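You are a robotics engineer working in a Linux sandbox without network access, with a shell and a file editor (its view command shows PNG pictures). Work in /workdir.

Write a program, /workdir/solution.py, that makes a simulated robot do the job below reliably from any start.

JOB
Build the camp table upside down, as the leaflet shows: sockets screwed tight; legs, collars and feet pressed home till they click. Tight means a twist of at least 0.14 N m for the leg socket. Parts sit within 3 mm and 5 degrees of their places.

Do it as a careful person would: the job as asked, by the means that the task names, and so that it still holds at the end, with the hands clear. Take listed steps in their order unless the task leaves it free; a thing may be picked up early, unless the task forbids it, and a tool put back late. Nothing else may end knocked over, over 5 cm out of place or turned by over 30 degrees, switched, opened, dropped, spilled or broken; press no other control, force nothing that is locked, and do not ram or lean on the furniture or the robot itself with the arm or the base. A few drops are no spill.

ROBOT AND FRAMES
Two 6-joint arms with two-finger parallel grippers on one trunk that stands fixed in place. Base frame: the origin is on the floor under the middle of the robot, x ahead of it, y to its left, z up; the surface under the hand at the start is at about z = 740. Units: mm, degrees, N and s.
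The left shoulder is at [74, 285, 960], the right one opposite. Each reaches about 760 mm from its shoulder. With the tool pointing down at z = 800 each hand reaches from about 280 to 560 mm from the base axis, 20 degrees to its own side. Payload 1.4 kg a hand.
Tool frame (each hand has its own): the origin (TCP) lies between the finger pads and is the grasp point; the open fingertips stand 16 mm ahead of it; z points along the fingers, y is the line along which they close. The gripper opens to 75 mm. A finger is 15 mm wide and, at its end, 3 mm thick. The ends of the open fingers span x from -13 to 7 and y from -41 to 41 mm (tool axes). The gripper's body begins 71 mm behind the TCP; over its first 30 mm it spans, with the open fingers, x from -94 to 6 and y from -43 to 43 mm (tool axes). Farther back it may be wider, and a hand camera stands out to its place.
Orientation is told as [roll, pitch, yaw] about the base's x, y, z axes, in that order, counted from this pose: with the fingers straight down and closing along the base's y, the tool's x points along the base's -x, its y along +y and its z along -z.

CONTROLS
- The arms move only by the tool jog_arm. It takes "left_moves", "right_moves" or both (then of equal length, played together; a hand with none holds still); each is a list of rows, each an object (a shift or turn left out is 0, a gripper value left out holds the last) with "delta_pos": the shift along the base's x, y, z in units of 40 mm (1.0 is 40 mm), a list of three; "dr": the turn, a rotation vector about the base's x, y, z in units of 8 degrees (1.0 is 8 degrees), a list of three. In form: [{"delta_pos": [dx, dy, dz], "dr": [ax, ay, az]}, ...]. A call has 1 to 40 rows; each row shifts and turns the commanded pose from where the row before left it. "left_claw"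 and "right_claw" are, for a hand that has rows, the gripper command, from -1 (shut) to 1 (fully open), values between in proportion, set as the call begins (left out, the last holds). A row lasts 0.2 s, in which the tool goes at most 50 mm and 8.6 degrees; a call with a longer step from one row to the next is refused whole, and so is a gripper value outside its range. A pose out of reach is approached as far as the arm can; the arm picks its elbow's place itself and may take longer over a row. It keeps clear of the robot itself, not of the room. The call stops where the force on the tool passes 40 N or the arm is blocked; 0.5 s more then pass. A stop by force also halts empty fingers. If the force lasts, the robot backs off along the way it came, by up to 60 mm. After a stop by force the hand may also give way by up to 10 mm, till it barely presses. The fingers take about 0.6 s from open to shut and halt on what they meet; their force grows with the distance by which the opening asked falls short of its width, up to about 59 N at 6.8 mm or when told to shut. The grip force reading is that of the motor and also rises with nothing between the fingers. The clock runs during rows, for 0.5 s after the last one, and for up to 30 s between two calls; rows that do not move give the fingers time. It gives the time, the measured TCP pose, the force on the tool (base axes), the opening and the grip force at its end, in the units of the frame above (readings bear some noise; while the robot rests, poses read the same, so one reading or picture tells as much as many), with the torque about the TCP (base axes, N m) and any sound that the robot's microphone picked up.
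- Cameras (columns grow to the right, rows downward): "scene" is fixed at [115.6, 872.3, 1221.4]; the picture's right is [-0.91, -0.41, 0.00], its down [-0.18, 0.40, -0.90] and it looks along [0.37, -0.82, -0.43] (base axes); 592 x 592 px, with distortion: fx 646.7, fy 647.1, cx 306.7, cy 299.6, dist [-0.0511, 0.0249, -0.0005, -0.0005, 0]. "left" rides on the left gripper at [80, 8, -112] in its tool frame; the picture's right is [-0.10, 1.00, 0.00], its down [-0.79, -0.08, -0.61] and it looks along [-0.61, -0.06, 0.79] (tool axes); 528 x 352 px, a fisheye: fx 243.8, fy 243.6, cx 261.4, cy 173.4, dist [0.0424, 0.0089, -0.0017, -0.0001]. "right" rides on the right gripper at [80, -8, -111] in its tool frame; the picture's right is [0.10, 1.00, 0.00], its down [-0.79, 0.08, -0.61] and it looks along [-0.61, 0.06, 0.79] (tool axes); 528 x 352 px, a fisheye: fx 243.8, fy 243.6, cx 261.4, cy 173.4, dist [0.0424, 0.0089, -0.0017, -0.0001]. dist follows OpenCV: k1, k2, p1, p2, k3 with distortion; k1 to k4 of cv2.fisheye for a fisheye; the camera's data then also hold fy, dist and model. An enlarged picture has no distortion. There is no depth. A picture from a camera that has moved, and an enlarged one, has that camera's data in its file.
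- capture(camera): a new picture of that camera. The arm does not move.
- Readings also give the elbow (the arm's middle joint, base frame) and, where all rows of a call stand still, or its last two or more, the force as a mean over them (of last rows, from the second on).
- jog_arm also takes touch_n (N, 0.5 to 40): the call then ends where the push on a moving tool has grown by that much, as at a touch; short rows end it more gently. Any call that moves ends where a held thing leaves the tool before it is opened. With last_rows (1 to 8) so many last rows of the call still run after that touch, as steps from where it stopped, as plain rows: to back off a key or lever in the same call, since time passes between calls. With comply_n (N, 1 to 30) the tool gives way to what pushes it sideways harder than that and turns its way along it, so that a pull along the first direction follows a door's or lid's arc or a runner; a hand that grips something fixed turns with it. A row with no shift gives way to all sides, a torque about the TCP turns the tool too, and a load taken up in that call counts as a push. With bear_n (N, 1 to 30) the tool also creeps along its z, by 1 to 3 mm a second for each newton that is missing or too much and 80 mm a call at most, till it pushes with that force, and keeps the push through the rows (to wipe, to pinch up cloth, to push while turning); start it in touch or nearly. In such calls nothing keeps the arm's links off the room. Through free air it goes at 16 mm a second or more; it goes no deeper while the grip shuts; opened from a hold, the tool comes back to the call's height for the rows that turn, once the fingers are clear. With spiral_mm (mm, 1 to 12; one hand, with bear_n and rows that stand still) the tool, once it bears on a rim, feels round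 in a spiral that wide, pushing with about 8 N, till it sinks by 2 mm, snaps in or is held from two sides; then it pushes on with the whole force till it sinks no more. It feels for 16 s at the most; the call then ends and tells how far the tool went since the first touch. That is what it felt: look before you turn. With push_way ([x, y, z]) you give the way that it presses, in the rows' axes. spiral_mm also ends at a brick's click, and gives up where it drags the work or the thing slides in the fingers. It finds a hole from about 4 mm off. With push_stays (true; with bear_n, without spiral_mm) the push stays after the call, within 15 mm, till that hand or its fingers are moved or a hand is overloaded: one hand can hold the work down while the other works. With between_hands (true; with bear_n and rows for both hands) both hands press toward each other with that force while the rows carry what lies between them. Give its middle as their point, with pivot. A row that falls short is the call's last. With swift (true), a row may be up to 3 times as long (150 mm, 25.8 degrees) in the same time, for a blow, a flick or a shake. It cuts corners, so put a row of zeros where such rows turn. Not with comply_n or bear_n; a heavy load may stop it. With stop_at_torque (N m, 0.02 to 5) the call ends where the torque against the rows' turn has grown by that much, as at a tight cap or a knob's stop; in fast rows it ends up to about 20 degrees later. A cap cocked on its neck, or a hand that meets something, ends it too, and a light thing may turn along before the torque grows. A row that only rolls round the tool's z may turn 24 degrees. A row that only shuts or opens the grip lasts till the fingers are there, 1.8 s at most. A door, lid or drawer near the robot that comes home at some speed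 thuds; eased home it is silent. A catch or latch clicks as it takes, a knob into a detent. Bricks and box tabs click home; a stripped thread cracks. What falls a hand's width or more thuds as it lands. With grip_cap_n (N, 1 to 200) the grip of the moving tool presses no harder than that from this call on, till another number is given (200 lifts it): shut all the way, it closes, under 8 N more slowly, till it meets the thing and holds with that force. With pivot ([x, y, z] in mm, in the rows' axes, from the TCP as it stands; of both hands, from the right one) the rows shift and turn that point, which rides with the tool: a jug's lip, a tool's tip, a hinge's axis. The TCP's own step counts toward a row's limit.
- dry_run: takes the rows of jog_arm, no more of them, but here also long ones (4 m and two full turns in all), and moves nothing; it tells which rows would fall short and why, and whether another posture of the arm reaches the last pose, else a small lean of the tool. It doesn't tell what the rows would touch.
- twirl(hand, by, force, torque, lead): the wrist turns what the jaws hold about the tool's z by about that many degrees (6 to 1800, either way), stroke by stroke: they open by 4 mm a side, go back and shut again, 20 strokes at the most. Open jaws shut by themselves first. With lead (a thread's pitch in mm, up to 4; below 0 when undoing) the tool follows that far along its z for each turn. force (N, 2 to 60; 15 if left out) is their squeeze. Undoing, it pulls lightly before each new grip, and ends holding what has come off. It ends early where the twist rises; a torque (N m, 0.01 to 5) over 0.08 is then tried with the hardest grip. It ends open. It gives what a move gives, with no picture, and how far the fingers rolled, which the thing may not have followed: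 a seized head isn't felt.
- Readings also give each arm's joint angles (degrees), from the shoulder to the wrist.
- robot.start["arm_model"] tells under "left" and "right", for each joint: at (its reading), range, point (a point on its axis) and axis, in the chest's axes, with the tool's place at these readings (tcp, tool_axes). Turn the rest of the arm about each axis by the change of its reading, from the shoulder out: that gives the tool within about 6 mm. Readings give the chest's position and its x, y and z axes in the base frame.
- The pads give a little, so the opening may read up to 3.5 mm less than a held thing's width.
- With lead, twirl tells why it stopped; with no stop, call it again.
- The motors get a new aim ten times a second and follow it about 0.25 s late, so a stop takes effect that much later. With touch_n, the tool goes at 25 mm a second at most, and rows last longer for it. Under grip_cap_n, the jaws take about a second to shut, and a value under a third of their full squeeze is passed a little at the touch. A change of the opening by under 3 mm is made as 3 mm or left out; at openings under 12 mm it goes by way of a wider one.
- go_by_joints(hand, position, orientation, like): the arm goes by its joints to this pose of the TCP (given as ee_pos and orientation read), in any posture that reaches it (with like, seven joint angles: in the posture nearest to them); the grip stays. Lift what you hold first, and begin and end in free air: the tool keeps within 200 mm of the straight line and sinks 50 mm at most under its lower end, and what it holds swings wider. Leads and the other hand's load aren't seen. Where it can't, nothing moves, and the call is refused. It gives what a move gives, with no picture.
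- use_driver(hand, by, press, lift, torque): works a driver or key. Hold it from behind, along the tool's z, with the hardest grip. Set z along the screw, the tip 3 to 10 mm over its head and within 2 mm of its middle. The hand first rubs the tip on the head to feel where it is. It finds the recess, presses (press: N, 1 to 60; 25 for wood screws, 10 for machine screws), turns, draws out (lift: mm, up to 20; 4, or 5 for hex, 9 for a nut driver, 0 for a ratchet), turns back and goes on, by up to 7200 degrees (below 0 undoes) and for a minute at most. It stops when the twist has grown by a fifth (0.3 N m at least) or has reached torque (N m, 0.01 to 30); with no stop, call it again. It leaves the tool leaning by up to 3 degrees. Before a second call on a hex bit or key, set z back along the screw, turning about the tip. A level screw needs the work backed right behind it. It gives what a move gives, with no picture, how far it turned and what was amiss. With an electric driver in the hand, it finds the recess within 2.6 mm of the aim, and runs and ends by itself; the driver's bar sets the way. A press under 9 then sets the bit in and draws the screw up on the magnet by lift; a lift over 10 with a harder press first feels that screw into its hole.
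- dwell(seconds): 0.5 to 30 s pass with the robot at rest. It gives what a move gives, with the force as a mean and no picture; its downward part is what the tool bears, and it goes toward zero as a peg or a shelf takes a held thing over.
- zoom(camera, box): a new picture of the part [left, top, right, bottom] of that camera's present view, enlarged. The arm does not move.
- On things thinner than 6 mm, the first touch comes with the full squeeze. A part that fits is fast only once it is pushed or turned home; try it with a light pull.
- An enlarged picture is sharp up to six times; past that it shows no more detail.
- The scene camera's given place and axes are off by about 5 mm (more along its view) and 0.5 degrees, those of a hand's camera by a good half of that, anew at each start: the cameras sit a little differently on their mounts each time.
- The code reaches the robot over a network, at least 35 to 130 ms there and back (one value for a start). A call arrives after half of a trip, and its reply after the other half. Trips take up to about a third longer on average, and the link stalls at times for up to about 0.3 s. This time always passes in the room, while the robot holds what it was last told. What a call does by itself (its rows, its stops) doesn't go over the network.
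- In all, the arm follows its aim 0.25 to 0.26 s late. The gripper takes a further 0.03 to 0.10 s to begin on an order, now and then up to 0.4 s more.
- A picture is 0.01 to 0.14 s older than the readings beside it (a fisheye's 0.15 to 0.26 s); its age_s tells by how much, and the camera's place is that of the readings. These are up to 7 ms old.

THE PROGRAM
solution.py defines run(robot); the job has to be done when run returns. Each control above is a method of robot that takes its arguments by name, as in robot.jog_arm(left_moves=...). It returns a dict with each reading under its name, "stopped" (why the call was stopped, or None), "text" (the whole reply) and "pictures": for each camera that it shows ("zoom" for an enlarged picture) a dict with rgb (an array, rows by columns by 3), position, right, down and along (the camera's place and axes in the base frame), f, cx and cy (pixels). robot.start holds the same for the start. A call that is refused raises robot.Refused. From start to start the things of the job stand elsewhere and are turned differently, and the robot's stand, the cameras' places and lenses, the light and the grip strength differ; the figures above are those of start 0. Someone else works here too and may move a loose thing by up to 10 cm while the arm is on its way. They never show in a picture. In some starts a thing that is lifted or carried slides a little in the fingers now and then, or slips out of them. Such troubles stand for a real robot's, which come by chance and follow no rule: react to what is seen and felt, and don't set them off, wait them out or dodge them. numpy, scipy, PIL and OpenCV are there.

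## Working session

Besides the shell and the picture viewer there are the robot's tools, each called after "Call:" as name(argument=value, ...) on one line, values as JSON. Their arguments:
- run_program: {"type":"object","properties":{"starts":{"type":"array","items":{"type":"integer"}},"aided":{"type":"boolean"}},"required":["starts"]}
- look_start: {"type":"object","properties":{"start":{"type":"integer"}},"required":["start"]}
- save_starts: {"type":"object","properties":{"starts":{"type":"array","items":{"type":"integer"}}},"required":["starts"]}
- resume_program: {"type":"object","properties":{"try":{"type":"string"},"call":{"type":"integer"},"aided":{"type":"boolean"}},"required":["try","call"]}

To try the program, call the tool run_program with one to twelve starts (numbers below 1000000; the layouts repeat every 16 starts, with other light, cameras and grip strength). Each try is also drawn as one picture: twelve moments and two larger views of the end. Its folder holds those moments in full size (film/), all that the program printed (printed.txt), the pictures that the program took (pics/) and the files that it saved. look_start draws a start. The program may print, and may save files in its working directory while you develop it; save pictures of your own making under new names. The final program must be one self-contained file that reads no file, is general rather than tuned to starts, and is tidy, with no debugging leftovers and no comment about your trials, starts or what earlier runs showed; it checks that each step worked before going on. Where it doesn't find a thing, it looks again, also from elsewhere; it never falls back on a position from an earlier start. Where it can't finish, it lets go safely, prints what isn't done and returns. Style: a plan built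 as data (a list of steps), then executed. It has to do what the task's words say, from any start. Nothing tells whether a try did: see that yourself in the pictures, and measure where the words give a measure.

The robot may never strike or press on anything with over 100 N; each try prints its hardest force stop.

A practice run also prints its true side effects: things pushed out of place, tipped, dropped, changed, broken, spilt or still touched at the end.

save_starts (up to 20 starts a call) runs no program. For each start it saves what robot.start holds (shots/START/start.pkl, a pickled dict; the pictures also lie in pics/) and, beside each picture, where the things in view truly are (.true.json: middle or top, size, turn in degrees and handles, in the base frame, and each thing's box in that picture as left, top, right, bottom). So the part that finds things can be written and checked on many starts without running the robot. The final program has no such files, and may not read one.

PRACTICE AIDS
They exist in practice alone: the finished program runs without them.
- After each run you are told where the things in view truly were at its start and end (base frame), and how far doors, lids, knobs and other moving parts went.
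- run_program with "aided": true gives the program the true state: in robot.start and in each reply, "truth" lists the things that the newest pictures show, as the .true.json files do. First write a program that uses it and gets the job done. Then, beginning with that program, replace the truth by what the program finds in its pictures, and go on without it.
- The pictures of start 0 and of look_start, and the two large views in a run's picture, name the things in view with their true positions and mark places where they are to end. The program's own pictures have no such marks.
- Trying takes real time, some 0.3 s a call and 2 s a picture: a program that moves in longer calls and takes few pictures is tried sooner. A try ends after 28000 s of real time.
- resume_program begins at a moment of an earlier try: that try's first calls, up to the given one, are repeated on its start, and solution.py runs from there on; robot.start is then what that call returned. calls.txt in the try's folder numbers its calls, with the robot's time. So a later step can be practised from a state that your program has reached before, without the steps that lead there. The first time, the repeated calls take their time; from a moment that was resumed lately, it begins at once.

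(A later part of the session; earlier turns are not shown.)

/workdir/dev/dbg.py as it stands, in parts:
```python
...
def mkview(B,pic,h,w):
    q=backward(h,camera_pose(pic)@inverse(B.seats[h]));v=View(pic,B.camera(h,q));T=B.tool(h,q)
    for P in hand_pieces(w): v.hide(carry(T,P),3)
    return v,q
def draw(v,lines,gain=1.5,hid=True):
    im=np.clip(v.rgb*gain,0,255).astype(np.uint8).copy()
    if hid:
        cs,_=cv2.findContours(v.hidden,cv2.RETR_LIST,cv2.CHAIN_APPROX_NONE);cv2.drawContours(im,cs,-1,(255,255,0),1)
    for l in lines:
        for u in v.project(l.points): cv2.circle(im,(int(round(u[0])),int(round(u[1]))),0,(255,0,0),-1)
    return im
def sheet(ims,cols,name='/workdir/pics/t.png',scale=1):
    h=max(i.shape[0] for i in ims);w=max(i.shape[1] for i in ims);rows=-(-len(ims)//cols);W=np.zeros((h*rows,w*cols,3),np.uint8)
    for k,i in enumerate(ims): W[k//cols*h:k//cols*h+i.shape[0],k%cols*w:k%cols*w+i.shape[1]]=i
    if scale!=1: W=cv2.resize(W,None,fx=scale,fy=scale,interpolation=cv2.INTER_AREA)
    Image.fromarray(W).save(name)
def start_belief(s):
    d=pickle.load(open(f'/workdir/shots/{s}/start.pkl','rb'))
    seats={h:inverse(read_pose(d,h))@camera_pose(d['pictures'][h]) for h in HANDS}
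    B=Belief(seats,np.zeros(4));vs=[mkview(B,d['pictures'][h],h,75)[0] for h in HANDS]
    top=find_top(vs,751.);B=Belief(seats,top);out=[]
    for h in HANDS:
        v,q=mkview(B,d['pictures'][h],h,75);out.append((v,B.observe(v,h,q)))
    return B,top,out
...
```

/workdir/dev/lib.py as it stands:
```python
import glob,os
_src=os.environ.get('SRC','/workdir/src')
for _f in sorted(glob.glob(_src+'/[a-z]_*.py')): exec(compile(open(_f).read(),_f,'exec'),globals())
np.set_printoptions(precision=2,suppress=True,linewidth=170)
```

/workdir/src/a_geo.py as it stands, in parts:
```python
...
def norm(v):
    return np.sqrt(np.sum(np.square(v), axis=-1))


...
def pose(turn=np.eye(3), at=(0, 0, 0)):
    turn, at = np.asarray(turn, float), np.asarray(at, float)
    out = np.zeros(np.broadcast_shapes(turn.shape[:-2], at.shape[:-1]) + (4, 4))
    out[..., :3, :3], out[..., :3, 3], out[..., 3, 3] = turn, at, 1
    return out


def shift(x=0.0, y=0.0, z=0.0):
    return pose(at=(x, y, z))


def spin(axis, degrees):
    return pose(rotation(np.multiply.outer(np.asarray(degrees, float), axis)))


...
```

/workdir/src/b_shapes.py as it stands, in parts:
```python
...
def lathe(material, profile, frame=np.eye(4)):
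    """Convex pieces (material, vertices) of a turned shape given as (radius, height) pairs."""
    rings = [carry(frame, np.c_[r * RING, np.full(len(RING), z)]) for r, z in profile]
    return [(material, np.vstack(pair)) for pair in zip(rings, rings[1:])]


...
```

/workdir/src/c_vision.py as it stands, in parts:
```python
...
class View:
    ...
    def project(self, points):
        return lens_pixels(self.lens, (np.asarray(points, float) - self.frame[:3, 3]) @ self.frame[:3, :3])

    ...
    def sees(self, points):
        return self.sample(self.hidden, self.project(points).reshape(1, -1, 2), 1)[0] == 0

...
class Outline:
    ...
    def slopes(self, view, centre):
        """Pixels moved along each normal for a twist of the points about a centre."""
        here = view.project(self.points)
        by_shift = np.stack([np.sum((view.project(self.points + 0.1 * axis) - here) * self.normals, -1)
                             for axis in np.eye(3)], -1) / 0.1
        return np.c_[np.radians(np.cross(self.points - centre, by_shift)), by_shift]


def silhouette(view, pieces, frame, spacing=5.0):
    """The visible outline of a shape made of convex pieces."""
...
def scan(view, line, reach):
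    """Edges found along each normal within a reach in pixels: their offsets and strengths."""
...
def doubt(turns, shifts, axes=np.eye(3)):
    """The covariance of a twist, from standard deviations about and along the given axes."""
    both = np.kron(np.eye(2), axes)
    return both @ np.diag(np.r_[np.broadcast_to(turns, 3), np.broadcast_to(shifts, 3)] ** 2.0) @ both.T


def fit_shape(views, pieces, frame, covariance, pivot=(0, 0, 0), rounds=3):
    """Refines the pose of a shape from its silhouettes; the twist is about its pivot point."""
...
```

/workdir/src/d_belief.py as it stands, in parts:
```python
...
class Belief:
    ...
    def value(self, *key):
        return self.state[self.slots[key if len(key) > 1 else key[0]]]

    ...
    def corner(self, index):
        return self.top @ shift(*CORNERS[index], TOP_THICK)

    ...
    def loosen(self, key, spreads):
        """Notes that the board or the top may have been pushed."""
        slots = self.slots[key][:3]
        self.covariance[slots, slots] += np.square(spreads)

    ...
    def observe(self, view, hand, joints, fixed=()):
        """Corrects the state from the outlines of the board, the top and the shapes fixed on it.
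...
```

View /workdir/start0/pics/000_scene.png

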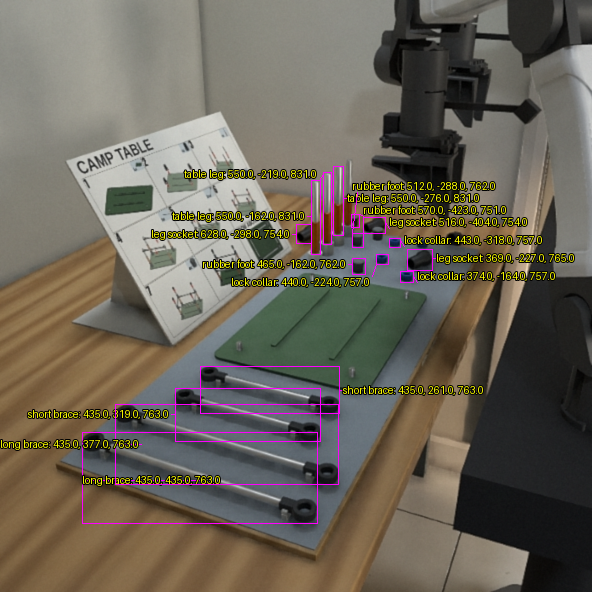

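```bash
cd /workdir; ls pics shots/0 shots/0/pics runs/006_start0 runs/006_start0/pics | head -150; cat shots/0/pics/*left*.true.json | head -80; python -c "
import pickle
L=pickle.load(open('runs/006_start0/log.pkl','rb'))
for i,e in enumerate(L): print(i,e['cam'],e['box'],e['tag'],e['r'][e['cam']+'_grip_width'] if e['cam']!='scene' else '')
"
```

```text
pics:
survey0.png
survey1.png
survey2.png
survey3.png
t.png
t2.png

runs/006_start0:
calls.txt
film
film.png
log.pkl
out.txt
pics
printed.txt
solution.py

runs/006_start0/pics:
000_left.json
000_left.png
000_right.json
000_right.png
000_scene.json
000_scene.png
005_zoom.json
005_zoom.png
006_zoom.json
006_zoom.png
009_zoom.json
009_zoom.png
010_zoom.json
010_zoom.png
014_zoom.json
014_zoom.png
015_zoom.json
015_zoom.png
019_zoom.json
019_zoom.png
020_zoom.json
020_zoom.png
024_left.json
024_left.png
025_zoom.json
025_zoom.png
027_left.json
027_left.png
028_zoom.json
028_zoom.png
030_left.json
030_left.png
031_zoom.json
031_zoom.png
034_left.json
034_left.png
035_zoom.json
035_zoom.png
038_left.json
038_left.png
062_left.json
062_left.png
069_right.json
069_right.png
070_zoom.json
070_zoom.png
077_right.json
077_right.png
078_zoom.json
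078_zoom.png
084_right.json
084_right.png
085_zoom.json
085_zoom.png
091_right.json
091_right.png
092_zoom.json
092_zoom.png
098_right.json
098_right.png
099_zoom.json
099_zoom.png
105_right.json
105_right.png
106_zoom.json
106_zoom.png
112_right.json
112_right.png
113_zoom.json
113_zoom.png
119_right.json
119_right.png
120_zoom.json
120_zoom.png
125_right.json
125_right.png
126_zoom.json
126_zoom.png
132_right.json
132_right.png
133_zoom.json
133_zoom.png

shots/0:
pics
start.pkl

shots/0/pics:
000_left.json
000_left.png
000_left.true.json
000_right.json
000_right.png
000_right.true.json
000_scene.json
000_scene.png
000_scene.true.json
{"time_s": 0.0, "things": [{"name": "long brace", "centre": [435.0, 435.0, 763.0], "size": [284.0, 24.0, 10.0], "yaw": 0.0, "tilt": 0, "foot_top_z": [758.0, 768.0], "box": [437, 86, 504, 216]}, {"name": "short brace", "centre": [435.0, 319.0, 763.0], "size": [194.0, 24.0, 10.0], "yaw": 0.0, "tilt": 0, "foot_top_z": [758.0, 768.0], "box": [405, 114, 449, 207]}, {"name": "long brace", "centre": [435.0, 377.0, 763.0], "size": [284.0, 24.0, 10.0], "yaw": 0.0, "tilt": 0, "foot_top_z": [758.0, 768.0], "box": [418, 84, 483, 220]}, {"name": "short brace", "centre": [435.0, 261.0, 763.0], "size": [194.0, 24.0, 10.0], "yaw": 0.0, "tilt": 0, "foot_top_z": [758.0, 768.0], "box": [388, 114, 422, 195]}, {"name": "leg socket", "centre": [369.0, -227.0, 765.0], "size": [30.0, 30.0, 40.0], "yaw": 128.0, "tilt": 96, "foot_top_z": [744.0, 785.0], "box": [97, 138, 126, 162]}, {"name": "table leg", "centre": [550.0, -162.0, 831.0], "size": [16.0, 16.0, 160.0], "yaw": -90.0, "tilt": 0, "foot_top_z": [751.0, 911.0]}, {"name": "lock collar", "centre": [374.0, -164.0, 757.0], "size": [22.0, 22.0, 12.0], "yaw": 56.0, "tilt": 0, "foot_top_z": [751.0, 763.0], "box":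 [138, 141, 154, 156]}, {"name": "rubber foot", "centre": [465.0, -162.0, 762.0], "size": [23.0, 23.0, 23.0], "yaw": -90.0, "tilt": 0, "foot_top_z": [751.0, 774.0]}, {"name": "leg socket", "centre": [516.0, -404.0, 754.0], "size": [30.0, 30.0, 40.0], "yaw": 124.0, "tilt": 96, "foot_top_z": [733.0, 774.0], "box": [67, 200, 89, 218]}, {"name": "table leg", "centre": [550.0, -219.0, 831.0], "size": [16.0, 16.0, 160.0], "yaw": -90.0, "tilt": 0, "foot_top_z": [751.0, 911.0], "box": [121, 273, 134, 291]}, {"name": "lock collar", "centre": [440.0, -224.0, 757.0], "size": [22.0, 22.0, 12.0], "yaw": 167.0, "tilt": 0, "foot_top_z": [751.0, 763.0], "box": [123, 176, 136, 188]}, {"name": "rubber foot", "centre": [570.0, -423.0, 751.0], "size": [23.0, 23.0, 23.0], "yaw": -133.0, "tilt": 0, "foot_top_z": [740.0, 763.0], "box": [78, 218, 91, 232]}, {"name": "leg socket", "centre": [628.0, -298.0, 754.0], "size": [30.0, 30.0, 40.0], "yaw": -20.0, "tilt": 96, "foot_top_z": [733.0, 774.0]}, {"name": "table leg", "centre": [550.0, -276.0, 831.0], "size": [16.0, 16.0, 160.0], "yaw": -90.0, "tilt": 0, "foot_top_z": [751.0, 911.0], "box": [91, 223, 131, 291]}, {"name": "lock collar", "centre": [443.0, -318.0, 757.0], "size": [22.0, 22.0, 12.0], "yaw": 43.0, "tilt": 0, "foot_top_z": [751.0, 763.0], "box": [86, 179, 98, 190]}, {"name": "rubber foot", "centre": [512.0, -288.0, 762.0], "size": [23.0, 23.0, 23.0], "yaw": -141.0, "tilt": 0, "foot_top_z": [751.0, 774.0], "box": [108, 205, 122, 220]}]}0 scene [np.float64(119.93147164527352), np.float64(117.771059007487), np.float64(459.9314716452735), np.float64(457.771059007487)] hand 20 75 
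1 scene [np.float64(220.70356678093162), np.float64(279.50925878205055), np.float64(360.7035667809316), np.float64(419.50925878205055)] hand 20 75 
2 scene [np.float64(125.25797227569308), np.float64(118.50854319109226), np.float64(465.2579722756931), np.float64(458.50854319109226)] hand -70 75 
3 scene [np.float64(225.77618602045607), np.float64(279.2151854060545), np.float64(365.77618602045607), np.float64(419.2151854060545)] hand -70 75 
4 scene [np.float64(123.40606853491556), np.float64(117.86177920783183), np.float64(463.40606853491556), np.float64(457.86177920783183)] hand -70 0 
5 scene [np.float64(224.00991335162496), np.float64(278.7736321188744), np.float64(364.00991335162496), np.float64(418.7736321188744)] hand -70 0 
6 scene [np.float64(122.89980249045135), np.float64(117.24493527474226), np.float64(462.89980249045135), np.float64(457.24493527474226)] hand 20 0 
7 scene [np.float64(223.5279681449549), np.float64(278.317845211359), np.float64(363.5279681449549), np.float64(418.317845211359)] hand 20 0 
8 left None own 75 74.9
9 left [141, 93, 381, 253] own 75 74.9
10 left None own 30 30.0
11 left [141, 93, 381, 253] own 30 30.0
12 left None own 16 15.8
13 left [141, 93, 381, 253] own 16 15.8
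14 left None own 0 0.0
15 left [141, 93, 381, 253] own 0 0.0
16 left None before 0.0
17 left None after 0.0
18 right None sock 74.9
19 right [np.float64(201.80378648322056), np.float64(78.74855460037506), np.float64(321.80378648322056), np.float64(158.74855460037506)] sock 74.9
20 right None sock 74.9
21 right [np.float64(208.8684367501151), np.float64(71.28456698892926), np.float64(328.8684367501151), np.float64(151.28456698892927)] sock 74.9
22 right None sock 74.9
23 right [np.float64(201.68000191344652), np.float64(70.81636755299007), np.float64(321.6800019134465), np.float64(150.81636755299007)] sock 74.9
24 right None collar 74.9
25 right [np.float64(202.91122965061976), np.float64(79.45757390773004), np.float64(322.91122965061976), np.float64(159.45757390773002)] collar 74.9
26 right None collar 74.9
27 right [np.float64(202.0881805396196), np.float64(80.86804759410677), np.float64(322.0881805396196), np.float64(160.86804759410677)] collar 74.9
28 right None foot 74.9
29 right [np.float64(207.22789918816954), np.float64(89.86976058182964), np.float64(327.22789918816954), np.float64(169.86976058182964)] foot 74.9
30 right None legtop 74.9
31 right [np.float64(202.14163058357536), np.float64(99.68316905224958), np.float64(322.14163058357536), np.float64(179.68316905224958)] legtop 74.9
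32 right None legmid 74.9
33 right [np.float64(199.32320824563448), np.float64(122.41014480022235), np.float64(319.3232082456345), np.float64(202.41014480022235)] legmid 74.9
34 right None legcup 74.9
35 right [np.float64(213.40140293144577), np.float64(82.11560124536152), np.float64(333.4014029314458), np.float64(162.11560124536152)] legcup 74.9
36 right None stud 74.9
37 right [np.float64(201.9222871127496), np.float64(88.13798759640213), np.float64(321.9222871127496), np.float64(168.13798759640213)] stud 74.9
```

```bash
cd /workdir/dev; python -c "
from dbg import *
L=pickle.load(open('../runs/006_start0/log.pkl','rb'))
g=lambda i:np.clip(L[i]['pic']['rgb']*1.6,0,255).astype(np.uint8)
sheet([g(i) for i in (19,21,23,25,27,29)],3,'../pics/t.png')
sheet([g(i) for i in (31,33,35,37,9,13)],3,'../pics/t2.png')
"
```

```text
(no output)
```

View /workdir/pics/t.png

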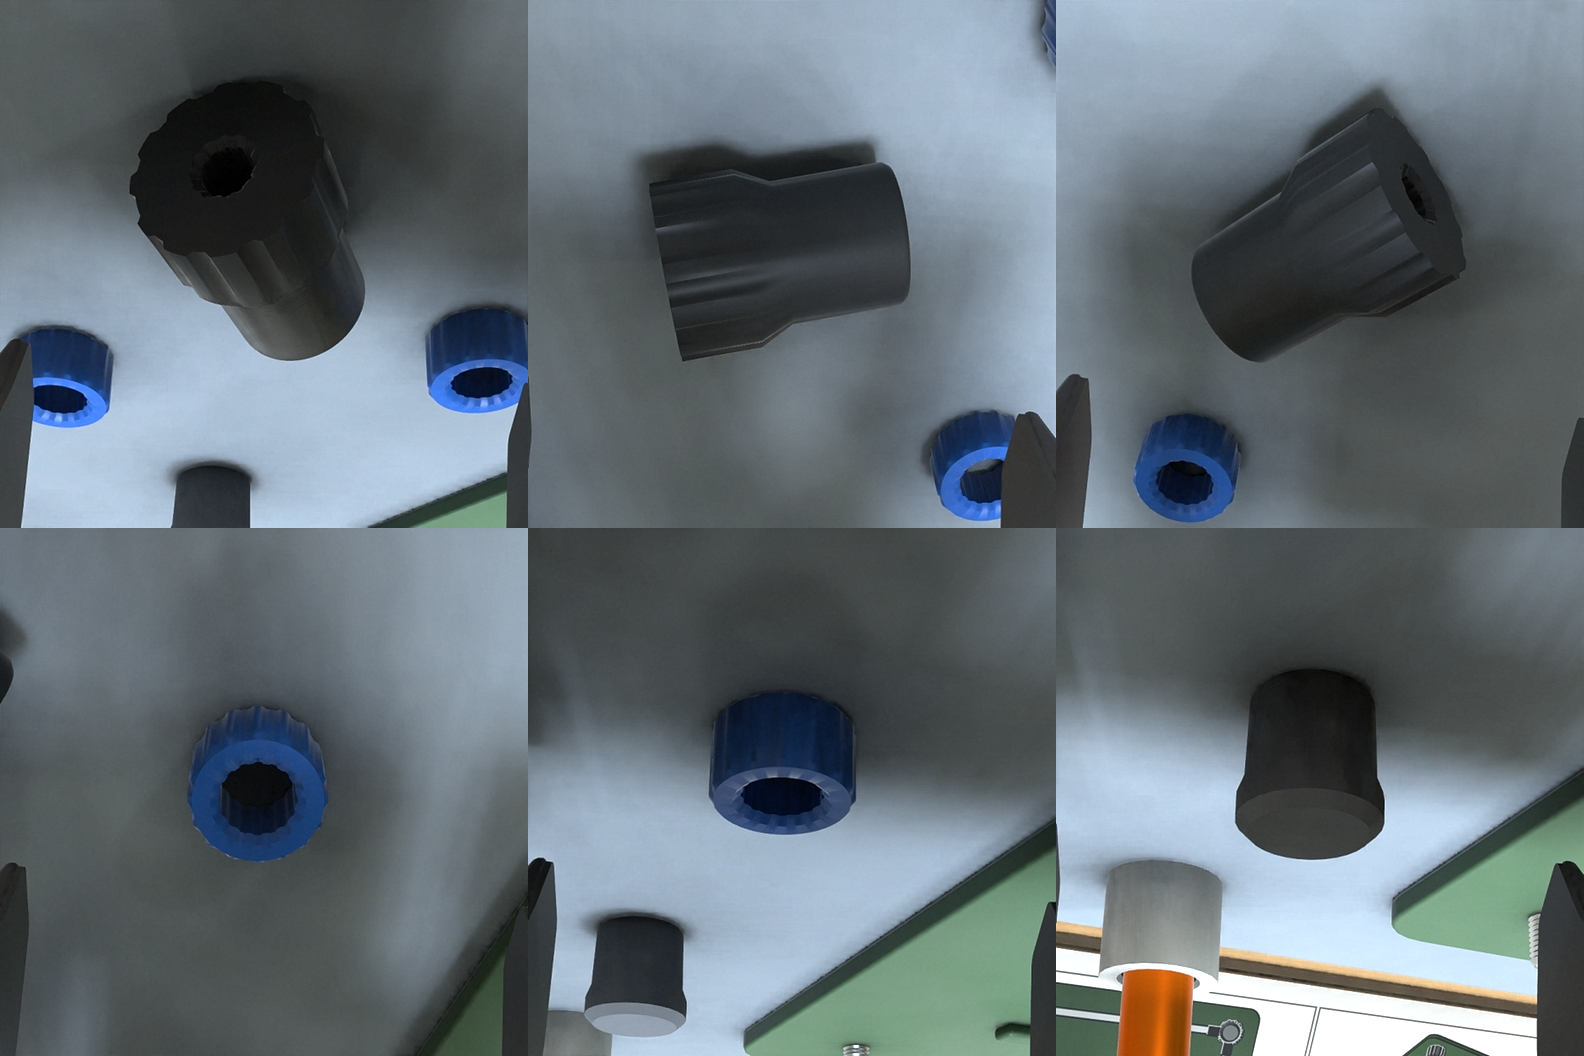

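View /workdir/pics/t2.png

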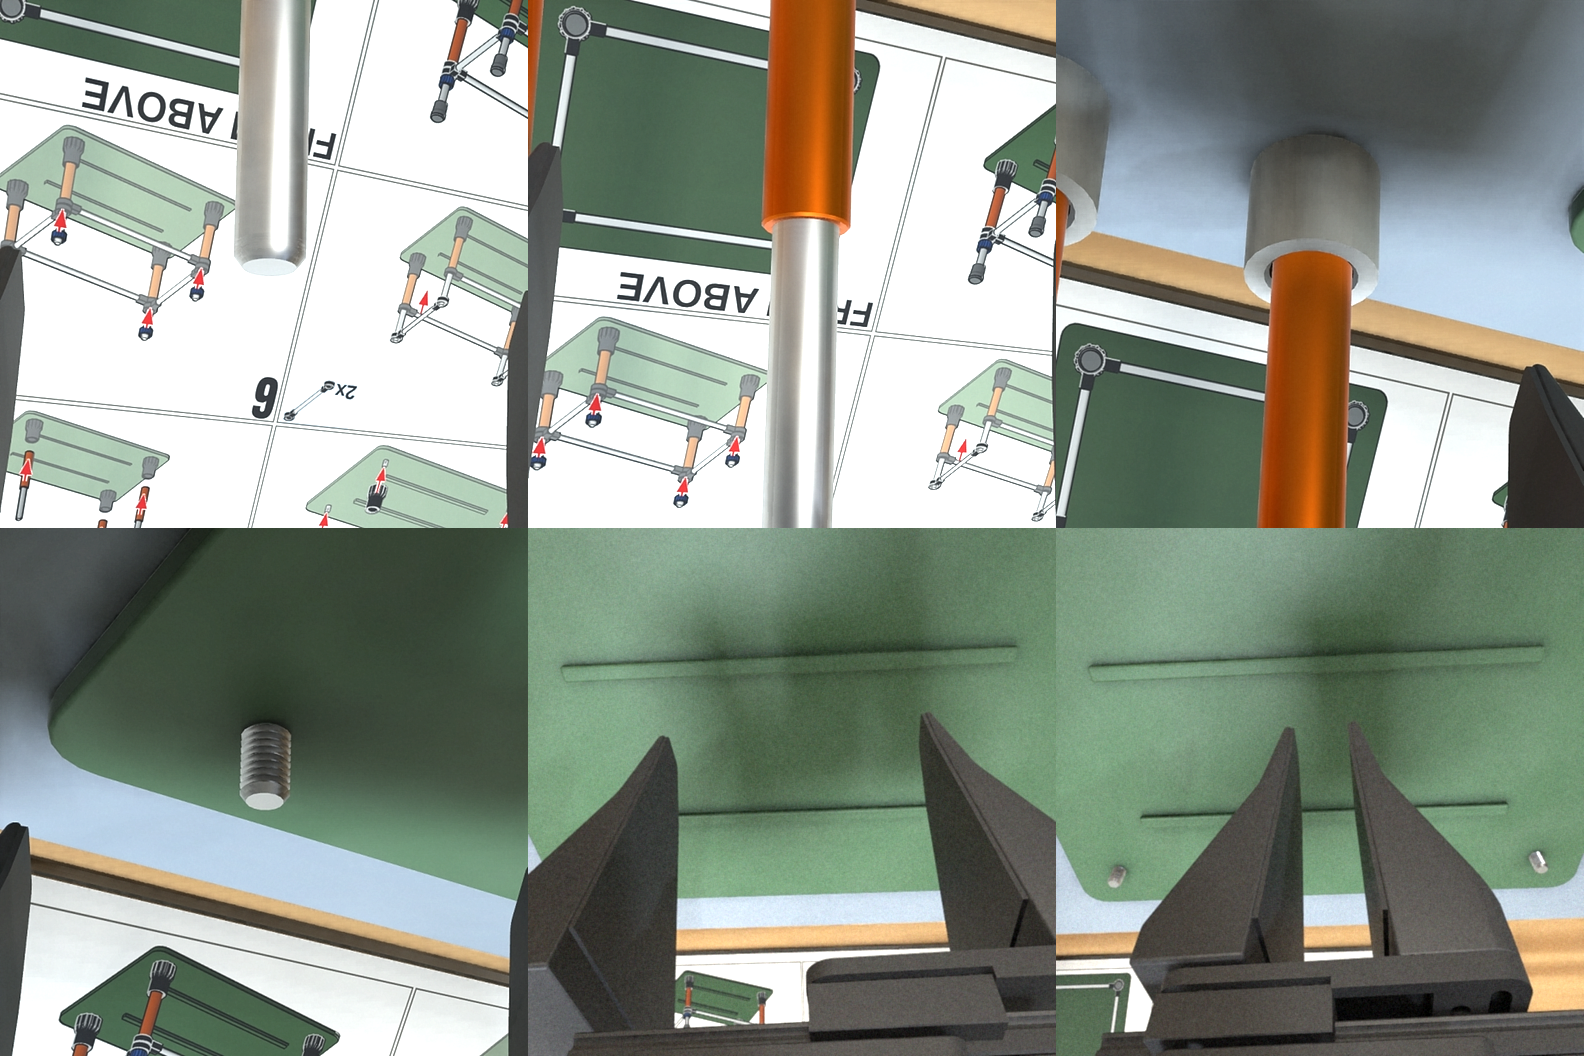

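```bash
cd /workdir/dev; cat > t2.py <<'E'
from dbg import *
import time
L=pickle.load(open('../runs/006_start0/log.pkl','rb'))
B,_,_=start_belief(0)
for e in pickle.load(open(f'/workdir/runs/005_start0/log.pkl','rb')):
    v,q=mkview(B,e['pic'],e['cam'],75);B.observe(v,e['cam'],q)
print(B.value('board'),B.value('top'))
B.loosen('top',[3,10,10]);B.loosen('board',[1,5,5])
V={}
for i in range(18,38,2):
    v,q=mkview(B,L[i]['pic'],'right',75);m=B.observe(v,'right',q)
    z,_=mkview(B,L[i+1]['pic'],'right',75);z.frame=v.frame;V[i]=z;print(i,m,B.value('board'),B.value('top'),z.lens['f'])
pickle.dump((B,V),open('z006.pkl','wb'))
E
python t2.py
cat > t3.py <<'E'
from dbg import *
import time
B,V=pickle.load(open('z006.pkl','rb'))
ims=[]
def go(kind,ids,F,cov,piv=(0,0,0)):
    t=time.time();f=fit_shape([V[i] for i in ids],SHAPES[kind].pieces,F,cov,piv)
    print(kind,ids,f.frame[:3,3],f.frame[:3,2],round(f.quality,2),np.sqrt(np.diag(f.covariance)),round(time.time()-t,2))
    for i in ids: ims.append(draw(V[i],[silhouette(V[i],SHAPES[kind].pieces,f.frame)],2.0,False))
    return f
for yaw in (128,):
  for a in (38,):
    F=pose(at=(369,-227,765))@spin(UP,a)@spin(EY,96)@shift(z=-20)
    go('socket',[18,20,22],F,doubt(5,4),(0,0,20))
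go('collar',[24,26],shift(374,-164,751),doubt(.01,[4,4,.5]))
go('foot',[28],shift(465,-162,751),doubt(.01,[4,4,.5]))
sheet(ims,3);ims=[]
go('leg',[30,32,34],shift(550,-162,751),doubt(1,[4,4,.5]))
go('cup',[34],shift(550,-162,751),doubt(.01,[4,4,.5]))
go('stud',[36],B.corner(2),doubt(.01,[3,3,.5]));print(B.corner(2)[:3,3])
sheet(ims,3,'../pics/t2.png')
E
python t3.py
```

```text
[  1.14 433.48  54.59 749.84] [  1.04 433.78  54.27]
18 0.9234696325530414 [  1.25 432.4   56.05 749.91] [  0.82 427.85  56.76] 1005.7
20 0.9825164722818251 [  1.13 433.33  55.28 749.94] [  0.7  429.34  55.96] 998.0
22 0.9233114604538224 [  1.23 432.95  55.05 750.21] [  0.72 429.54  55.39] 997.1
24 0.893525334418839 [  1.18 433.36  54.84 750.38] [  0.79 428.66  55.11] 1006.7
26 0.82096097691632 [  1.13 433.58  54.86 750.56] [  0.75 428.76  55.16] 1007.7
28 0.869237609320131 [  1.11 433.67  54.74 750.57] [  0.72 428.91  54.98] 1015.5
30 0.9676203556580818 [  1.14 433.51  54.72 750.65] [  0.73 429.02  55.04] 1024.5
32 0.9604598227699825 [  1.18 433.43  54.86 750.73] [  0.78 429.06  55.24] 1039.7
34 0.9683014762241945 [  1.19 433.48  54.8  750.78] [  0.79 429.26  55.19] 1007.7
36 0.8049715190073513 [  1.16 433.79  54.72 750.82] [  0.77 429.67  55.07] 1015.5
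socket [18, 20, 22] [ 358.16 -236.47  765.88] [ 0.71  0.69 -0.16] 0.2 [2.14 2.09 0.52 0.06 0.04 0.1 ] 0.14
collar [24, 26] [ 376.6  -160.03  750.77] [-0. -0.  1.] 0.56 [0.01 0.01 0.01 0.07 0.04 0.08] 0.11
foot [28] [ 466.33 -157.52  751.51] [-0.  0.  1.] 0.97 [0.01 0.01 0.01 0.19 0.09 0.12] 0.05
leg [30, 32, 34] [ 555.06 -154.13  751.53] [-0.02  0.    1.  ] 0.69 [0.16 0.35 0.97 0.63 0.27 0.22] 0.14
cup [34] [ 552.01 -155.07  751.4 ] [ 0. -0.  1.] 0.41 [0.01 0.01 0.01 0.43 0.19 0.34] 0.02
stud [36] [346.41 -76.05 755.82] [0. 0. 1.] 0.0 [0.01 0.01 0.01 3.   3.   0.5 ] 0.0
[346.41 -76.05 755.82]
```

View /workdir/pics/t.png

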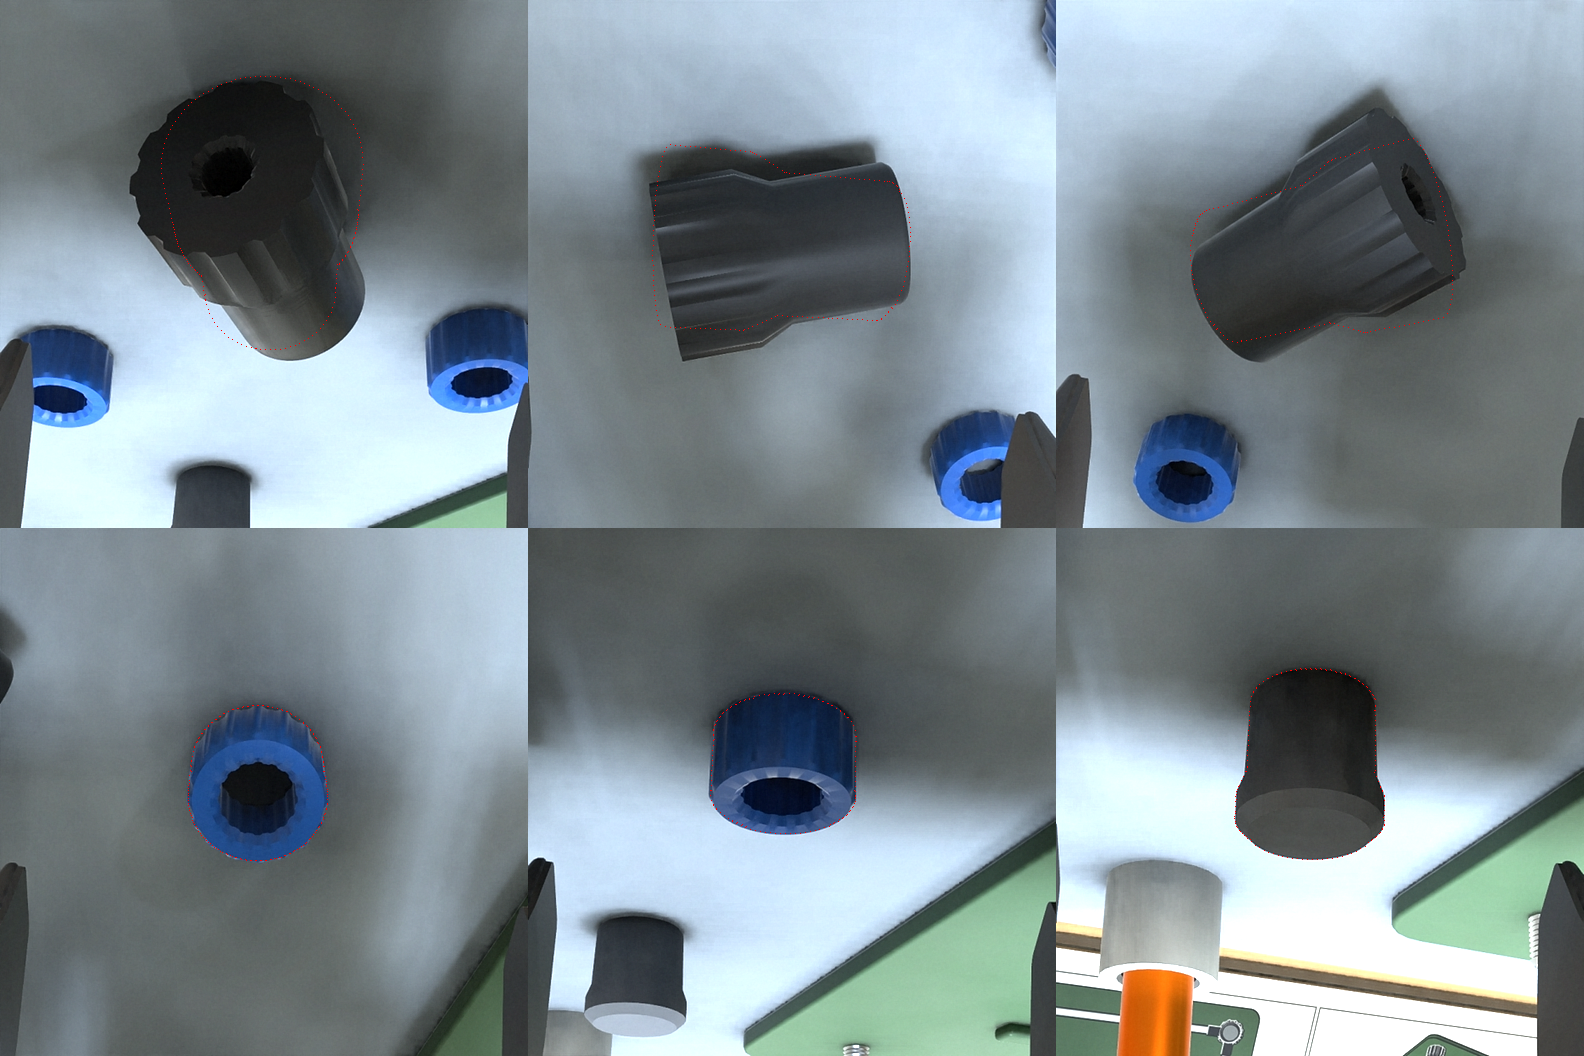

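```bash
cd /workdir/dev; cat > prof.py <<'E'
from dbg import *
def refine(make,p0,obs,sp=1.0,rounds=4,sig=(1.0,1.5)):
    """obs: list of (view, frame); free pose per view + shared shape parameters"""
    p=np.array(p0,float);frames=[f for _,f in obs];n=len(p)
    for r in range(rounds):
        H=np.zeros((n,n));g=np.zeros(n);tot=[]
        for k,(v,_) in enumerate(obs):
            f=fit_shape([v],make(p),frames[k],doubt(*sig));frames[k]=f.frame
            line=silhouette(v,make(p),f.frame,3);off,st=scan(v,line,8)
            cl=st*np.exp(-0.5*(off/2.5)**2);j=cl.argmax(1);rows=np.arange(len(j));w=cl[rows,j];res=off[rows,j]
            Jp=line.slopes(v,f.frame[:3,3]);px=v.project(line.points);Js=[]
            for i in range(n):
                q=p.copy();q[i]+=0.2;l2=silhouette(v,make(q),f.frame,0.5);p2=v.project(l2.points)
                d=norm(px[:,None]-p2[None]);m=d.argmin(1);Js.append(np.where(d.min(1)<4,np.sum((p2[m]-px)*line.normals,-1)/0.2,0))
            J=np.c_[np.array(Js).T,Jp];A=(J.T*w)@J;A[n:,n:]+=np.linalg.inv(doubt(*sig));b=(J.T*w)@res
            K=A[:n,n:]@np.linalg.inv(A[n:,n:]);H+=A[:n,:n]-K@A[n:,:n];g+=b[:n]-K@b[n:];tot.append((round(f.quality,2),round(float(np.sqrt((w*res**2).sum()/w.sum())),2)))
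        W=np.eye(n)/np.square(sp);C=np.linalg.inv(H+W);p=p+C@(g-W@(p-p0));print(p,tot if len(tot)<8 else np.mean(tot,0))
    print('sd',np.sqrt(np.diag(C)))
    return p,frames
E
cat > t3.py <<'E'
from prof import *
B,V=pickle.load(open('z006.pkl','rb'))
ims=[]
def show(make,p,obs,fr):
    for (v,_),f in zip(obs,fr): ims.append(draw(v,[silhouette(v,make(p),f)],2.0,False));print('   ',f[:3,3],f[:3,2])
best=max((fit_shape([V[i] for i in (18,20,22)],SHAPES['socket'].pieces,pose(at=(372,-223,765))@spin(UP,a)@spin(EY,96)@shift(z=-20),doubt(6,3),(0,0,20)) for a in range(0,90,10)),key=lambda f:f.quality)
print(best.quality,best.frame)
mk=lambda p:lathe('dark',[(p[0],0),(p[0],p[1]),(p[2],p[3]),(p[2],p[4]),(p[5],40)])
obs=[(V[i],best.frame) for i in (18,20,22)]
p,fr=refine(mk,[14.8,14,12,20,39,11],obs);show(mk,p,obs,fr)
mk=lambda p:lathe('blue',[(p[1],0),(p[0],p[2]),(p[0],12-p[2]),(p[1],12)])
obs=[(V[i],shift(376.6,-160,751)) for i in (24,26)]
p,fr=refine(mk,[11,10.3,.7],obs);show(mk,p,obs,fr)
mk=lambda p:lathe('dark',[(p[0]-.5,0),(p[0],.5),(p[0],p[1]),(11.5,p[2]),(11.5,p[3]),(p[4],p[5])])
obs=[(V[28],shift(466.3,-157.5,751.5)),(V[26],shift(466.3,-157.5,751.5))]
p,fr=refine(mk,[10,13,17,21,9.5,23],obs);show(mk,p,obs[:1],fr)
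sheet(ims,3);ims=[]
mk=lambda p:lathe('orange',[(6.5,0),(8,1.5),(8,45),(8,p[0]-.5),(7.5,p[0])])+lathe('steel',[(p[1],p[0]),(p[1],125),(p[1],p[2]),(p[3],160)])
obs=[(V[i],shift(552.5,-155,751)) for i in (30,32)]
p,fr=refine(mk,[90,6,158,4.5],obs,sig=(.3,1.));show(mk,p,obs,fr)
mk=lambda p:lathe('steel',[(p[0],0),(p[0],p[1])])
obs=[(V[34],shift(552.5,-155,751))]
p,fr=refine(mk,[13,22],obs,sig=(.1,.5));show(mk,p,obs,fr)
mk=lambda p:lathe('steel',[(p[0],0),(p[0],p[1]-1.2),(p[2],p[1])])
for c in range(4): print(c,V[36].project(B.corner(c)[:3,3]))
obs=[(V[36],B.corner(c)) for c in range(4) if V[36].sees(B.corner(c)[None,:3,3]).all()][:1]
p,fr=refine(mk,[4,13,2.8],obs,sig=(.1,.5));show(mk,p,obs,fr);print(obs[0][1][:3,3])
sheet(ims,2,'../pics/t2.png')
E
python t3.py
```

```text
0.5713723318360142 [[  -0.03   -0.87    0.49  362.9 ]
 [  -0.1     0.49    0.86 -240.4 ]
 [  -0.99   -0.03   -0.1   766.17]
 [   0.      0.      0.      1.  ]]
[14.85 13.98 11.96 20.13 39.11 11.17] [(0.76, 1.0), (0.87, 0.49), (0.8, 0.95)]
[14.87 13.99 11.96 20.25 39.2  11.3 ] [(0.75, 0.93), (0.87, 0.42), (0.79, 0.87)]
[14.89 14.05 11.96 20.29 39.26 11.44] [(0.75, 0.93), (0.87, 0.38), (0.79, 0.89)]
[14.89 14.09 11.97 20.38 39.27 11.55] [(0.75, 0.94), (0.86, 0.36), (0.79, 0.89)]
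sd [0.02 0.08 0.02 0.1  0.06 0.05]
    [ 360.95 -241.37  768.37] [ 0.49  0.86 -0.12]
    [ 362.47 -239.83  768.47] [ 0.49  0.86 -0.12]
    [ 363.12 -241.98  768.09] [ 0.49  0.86 -0.11]
[11.03 10.29  0.72] [(0.68, 0.91), (0.57, 1.18)]
[11.08 10.3   0.71] [(0.69, 0.86), (0.57, 1.2)]
[11.15 10.35  0.67] [(0.68, 0.84), (0.58, 1.16)]
[11.18 10.35  0.6 ] [(0.67, 0.84), (0.59, 1.1)]
sd [0.04 0.04 0.04]
    [ 378.25 -158.93  747.56] [-0.02 -0.05  1.  ]
    [ 378.04 -159.7   750.09] [-0.05 -0.01  1.  ]
[10.14 12.72 17.28 21.01  9.69 22.81] [(0.95, 0.71), (0.8, 0.79)]
[10.17 12.72 17.44 21.    9.74 22.72] [(0.97, 0.59), (0.83, 0.7)]
[10.19 12.7  17.62 20.98  9.81 22.63] [(0.98, 0.57), (0.82, 0.71)]
[10.21 12.56 17.72 21.08  9.84 22.66] [(0.97, 0.57), (0.82, 0.75)]
sd [0.02 0.18 0.13 0.06 0.12 0.08]
    [ 467.56 -157.    751.3 ] [-0.06 -0.02  1.  ]
[ 89.79   6.03 157.95   4.47] [(0.94, 0.53), (0.86, 0.58)]
[ 89.7    6.04 157.98   4.5 ] [(0.93, 0.54), (0.88, 0.58)]
[ 89.8    6.05 157.97   4.49] [(0.93, 0.55), (0.88, 0.57)]
[ 89.83   6.05 157.95   4.55] [(0.93, 0.56), (0.87, 0.62)]
sd [0.28 0.02 0.1  0.11]
    [ 552.82 -153.8   751.05] [0. 0. 1.]
    [ 552.63 -154.68  749.96] [0. 0. 1.]
[13.1  21.79] [(0.48, 1.15)]
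[13.11 21.86] [(0.49, 0.99)]
[13.1  21.94] [(0.49, 1.0)]
[13.1 22. ] [(0.5, 0.99)]
sd [0.04 0.14]
    [ 552.63 -154.81  752.29] [ 0. -0.  1.]
0 [270.98 195.41]
1 [1003.91  464.83]
2 [ 4117.49 -2769.27]
3 [2213.61  234.85]
[ 3.92 12.94  3.  ] [(0.7, 1.03)]
[ 3.9  12.87  2.94] [(0.73, 0.93)]
[ 3.9  12.57  3.05] [(0.71, 0.96)]
[ 3.9  12.39  3.06] [(0.73, 0.95)]
sd [0.03 0.1  0.1 ]
    [517.19 -74.23 756.59] [ 0. -0.  1.]
[516.4  -73.78 755.82]
```

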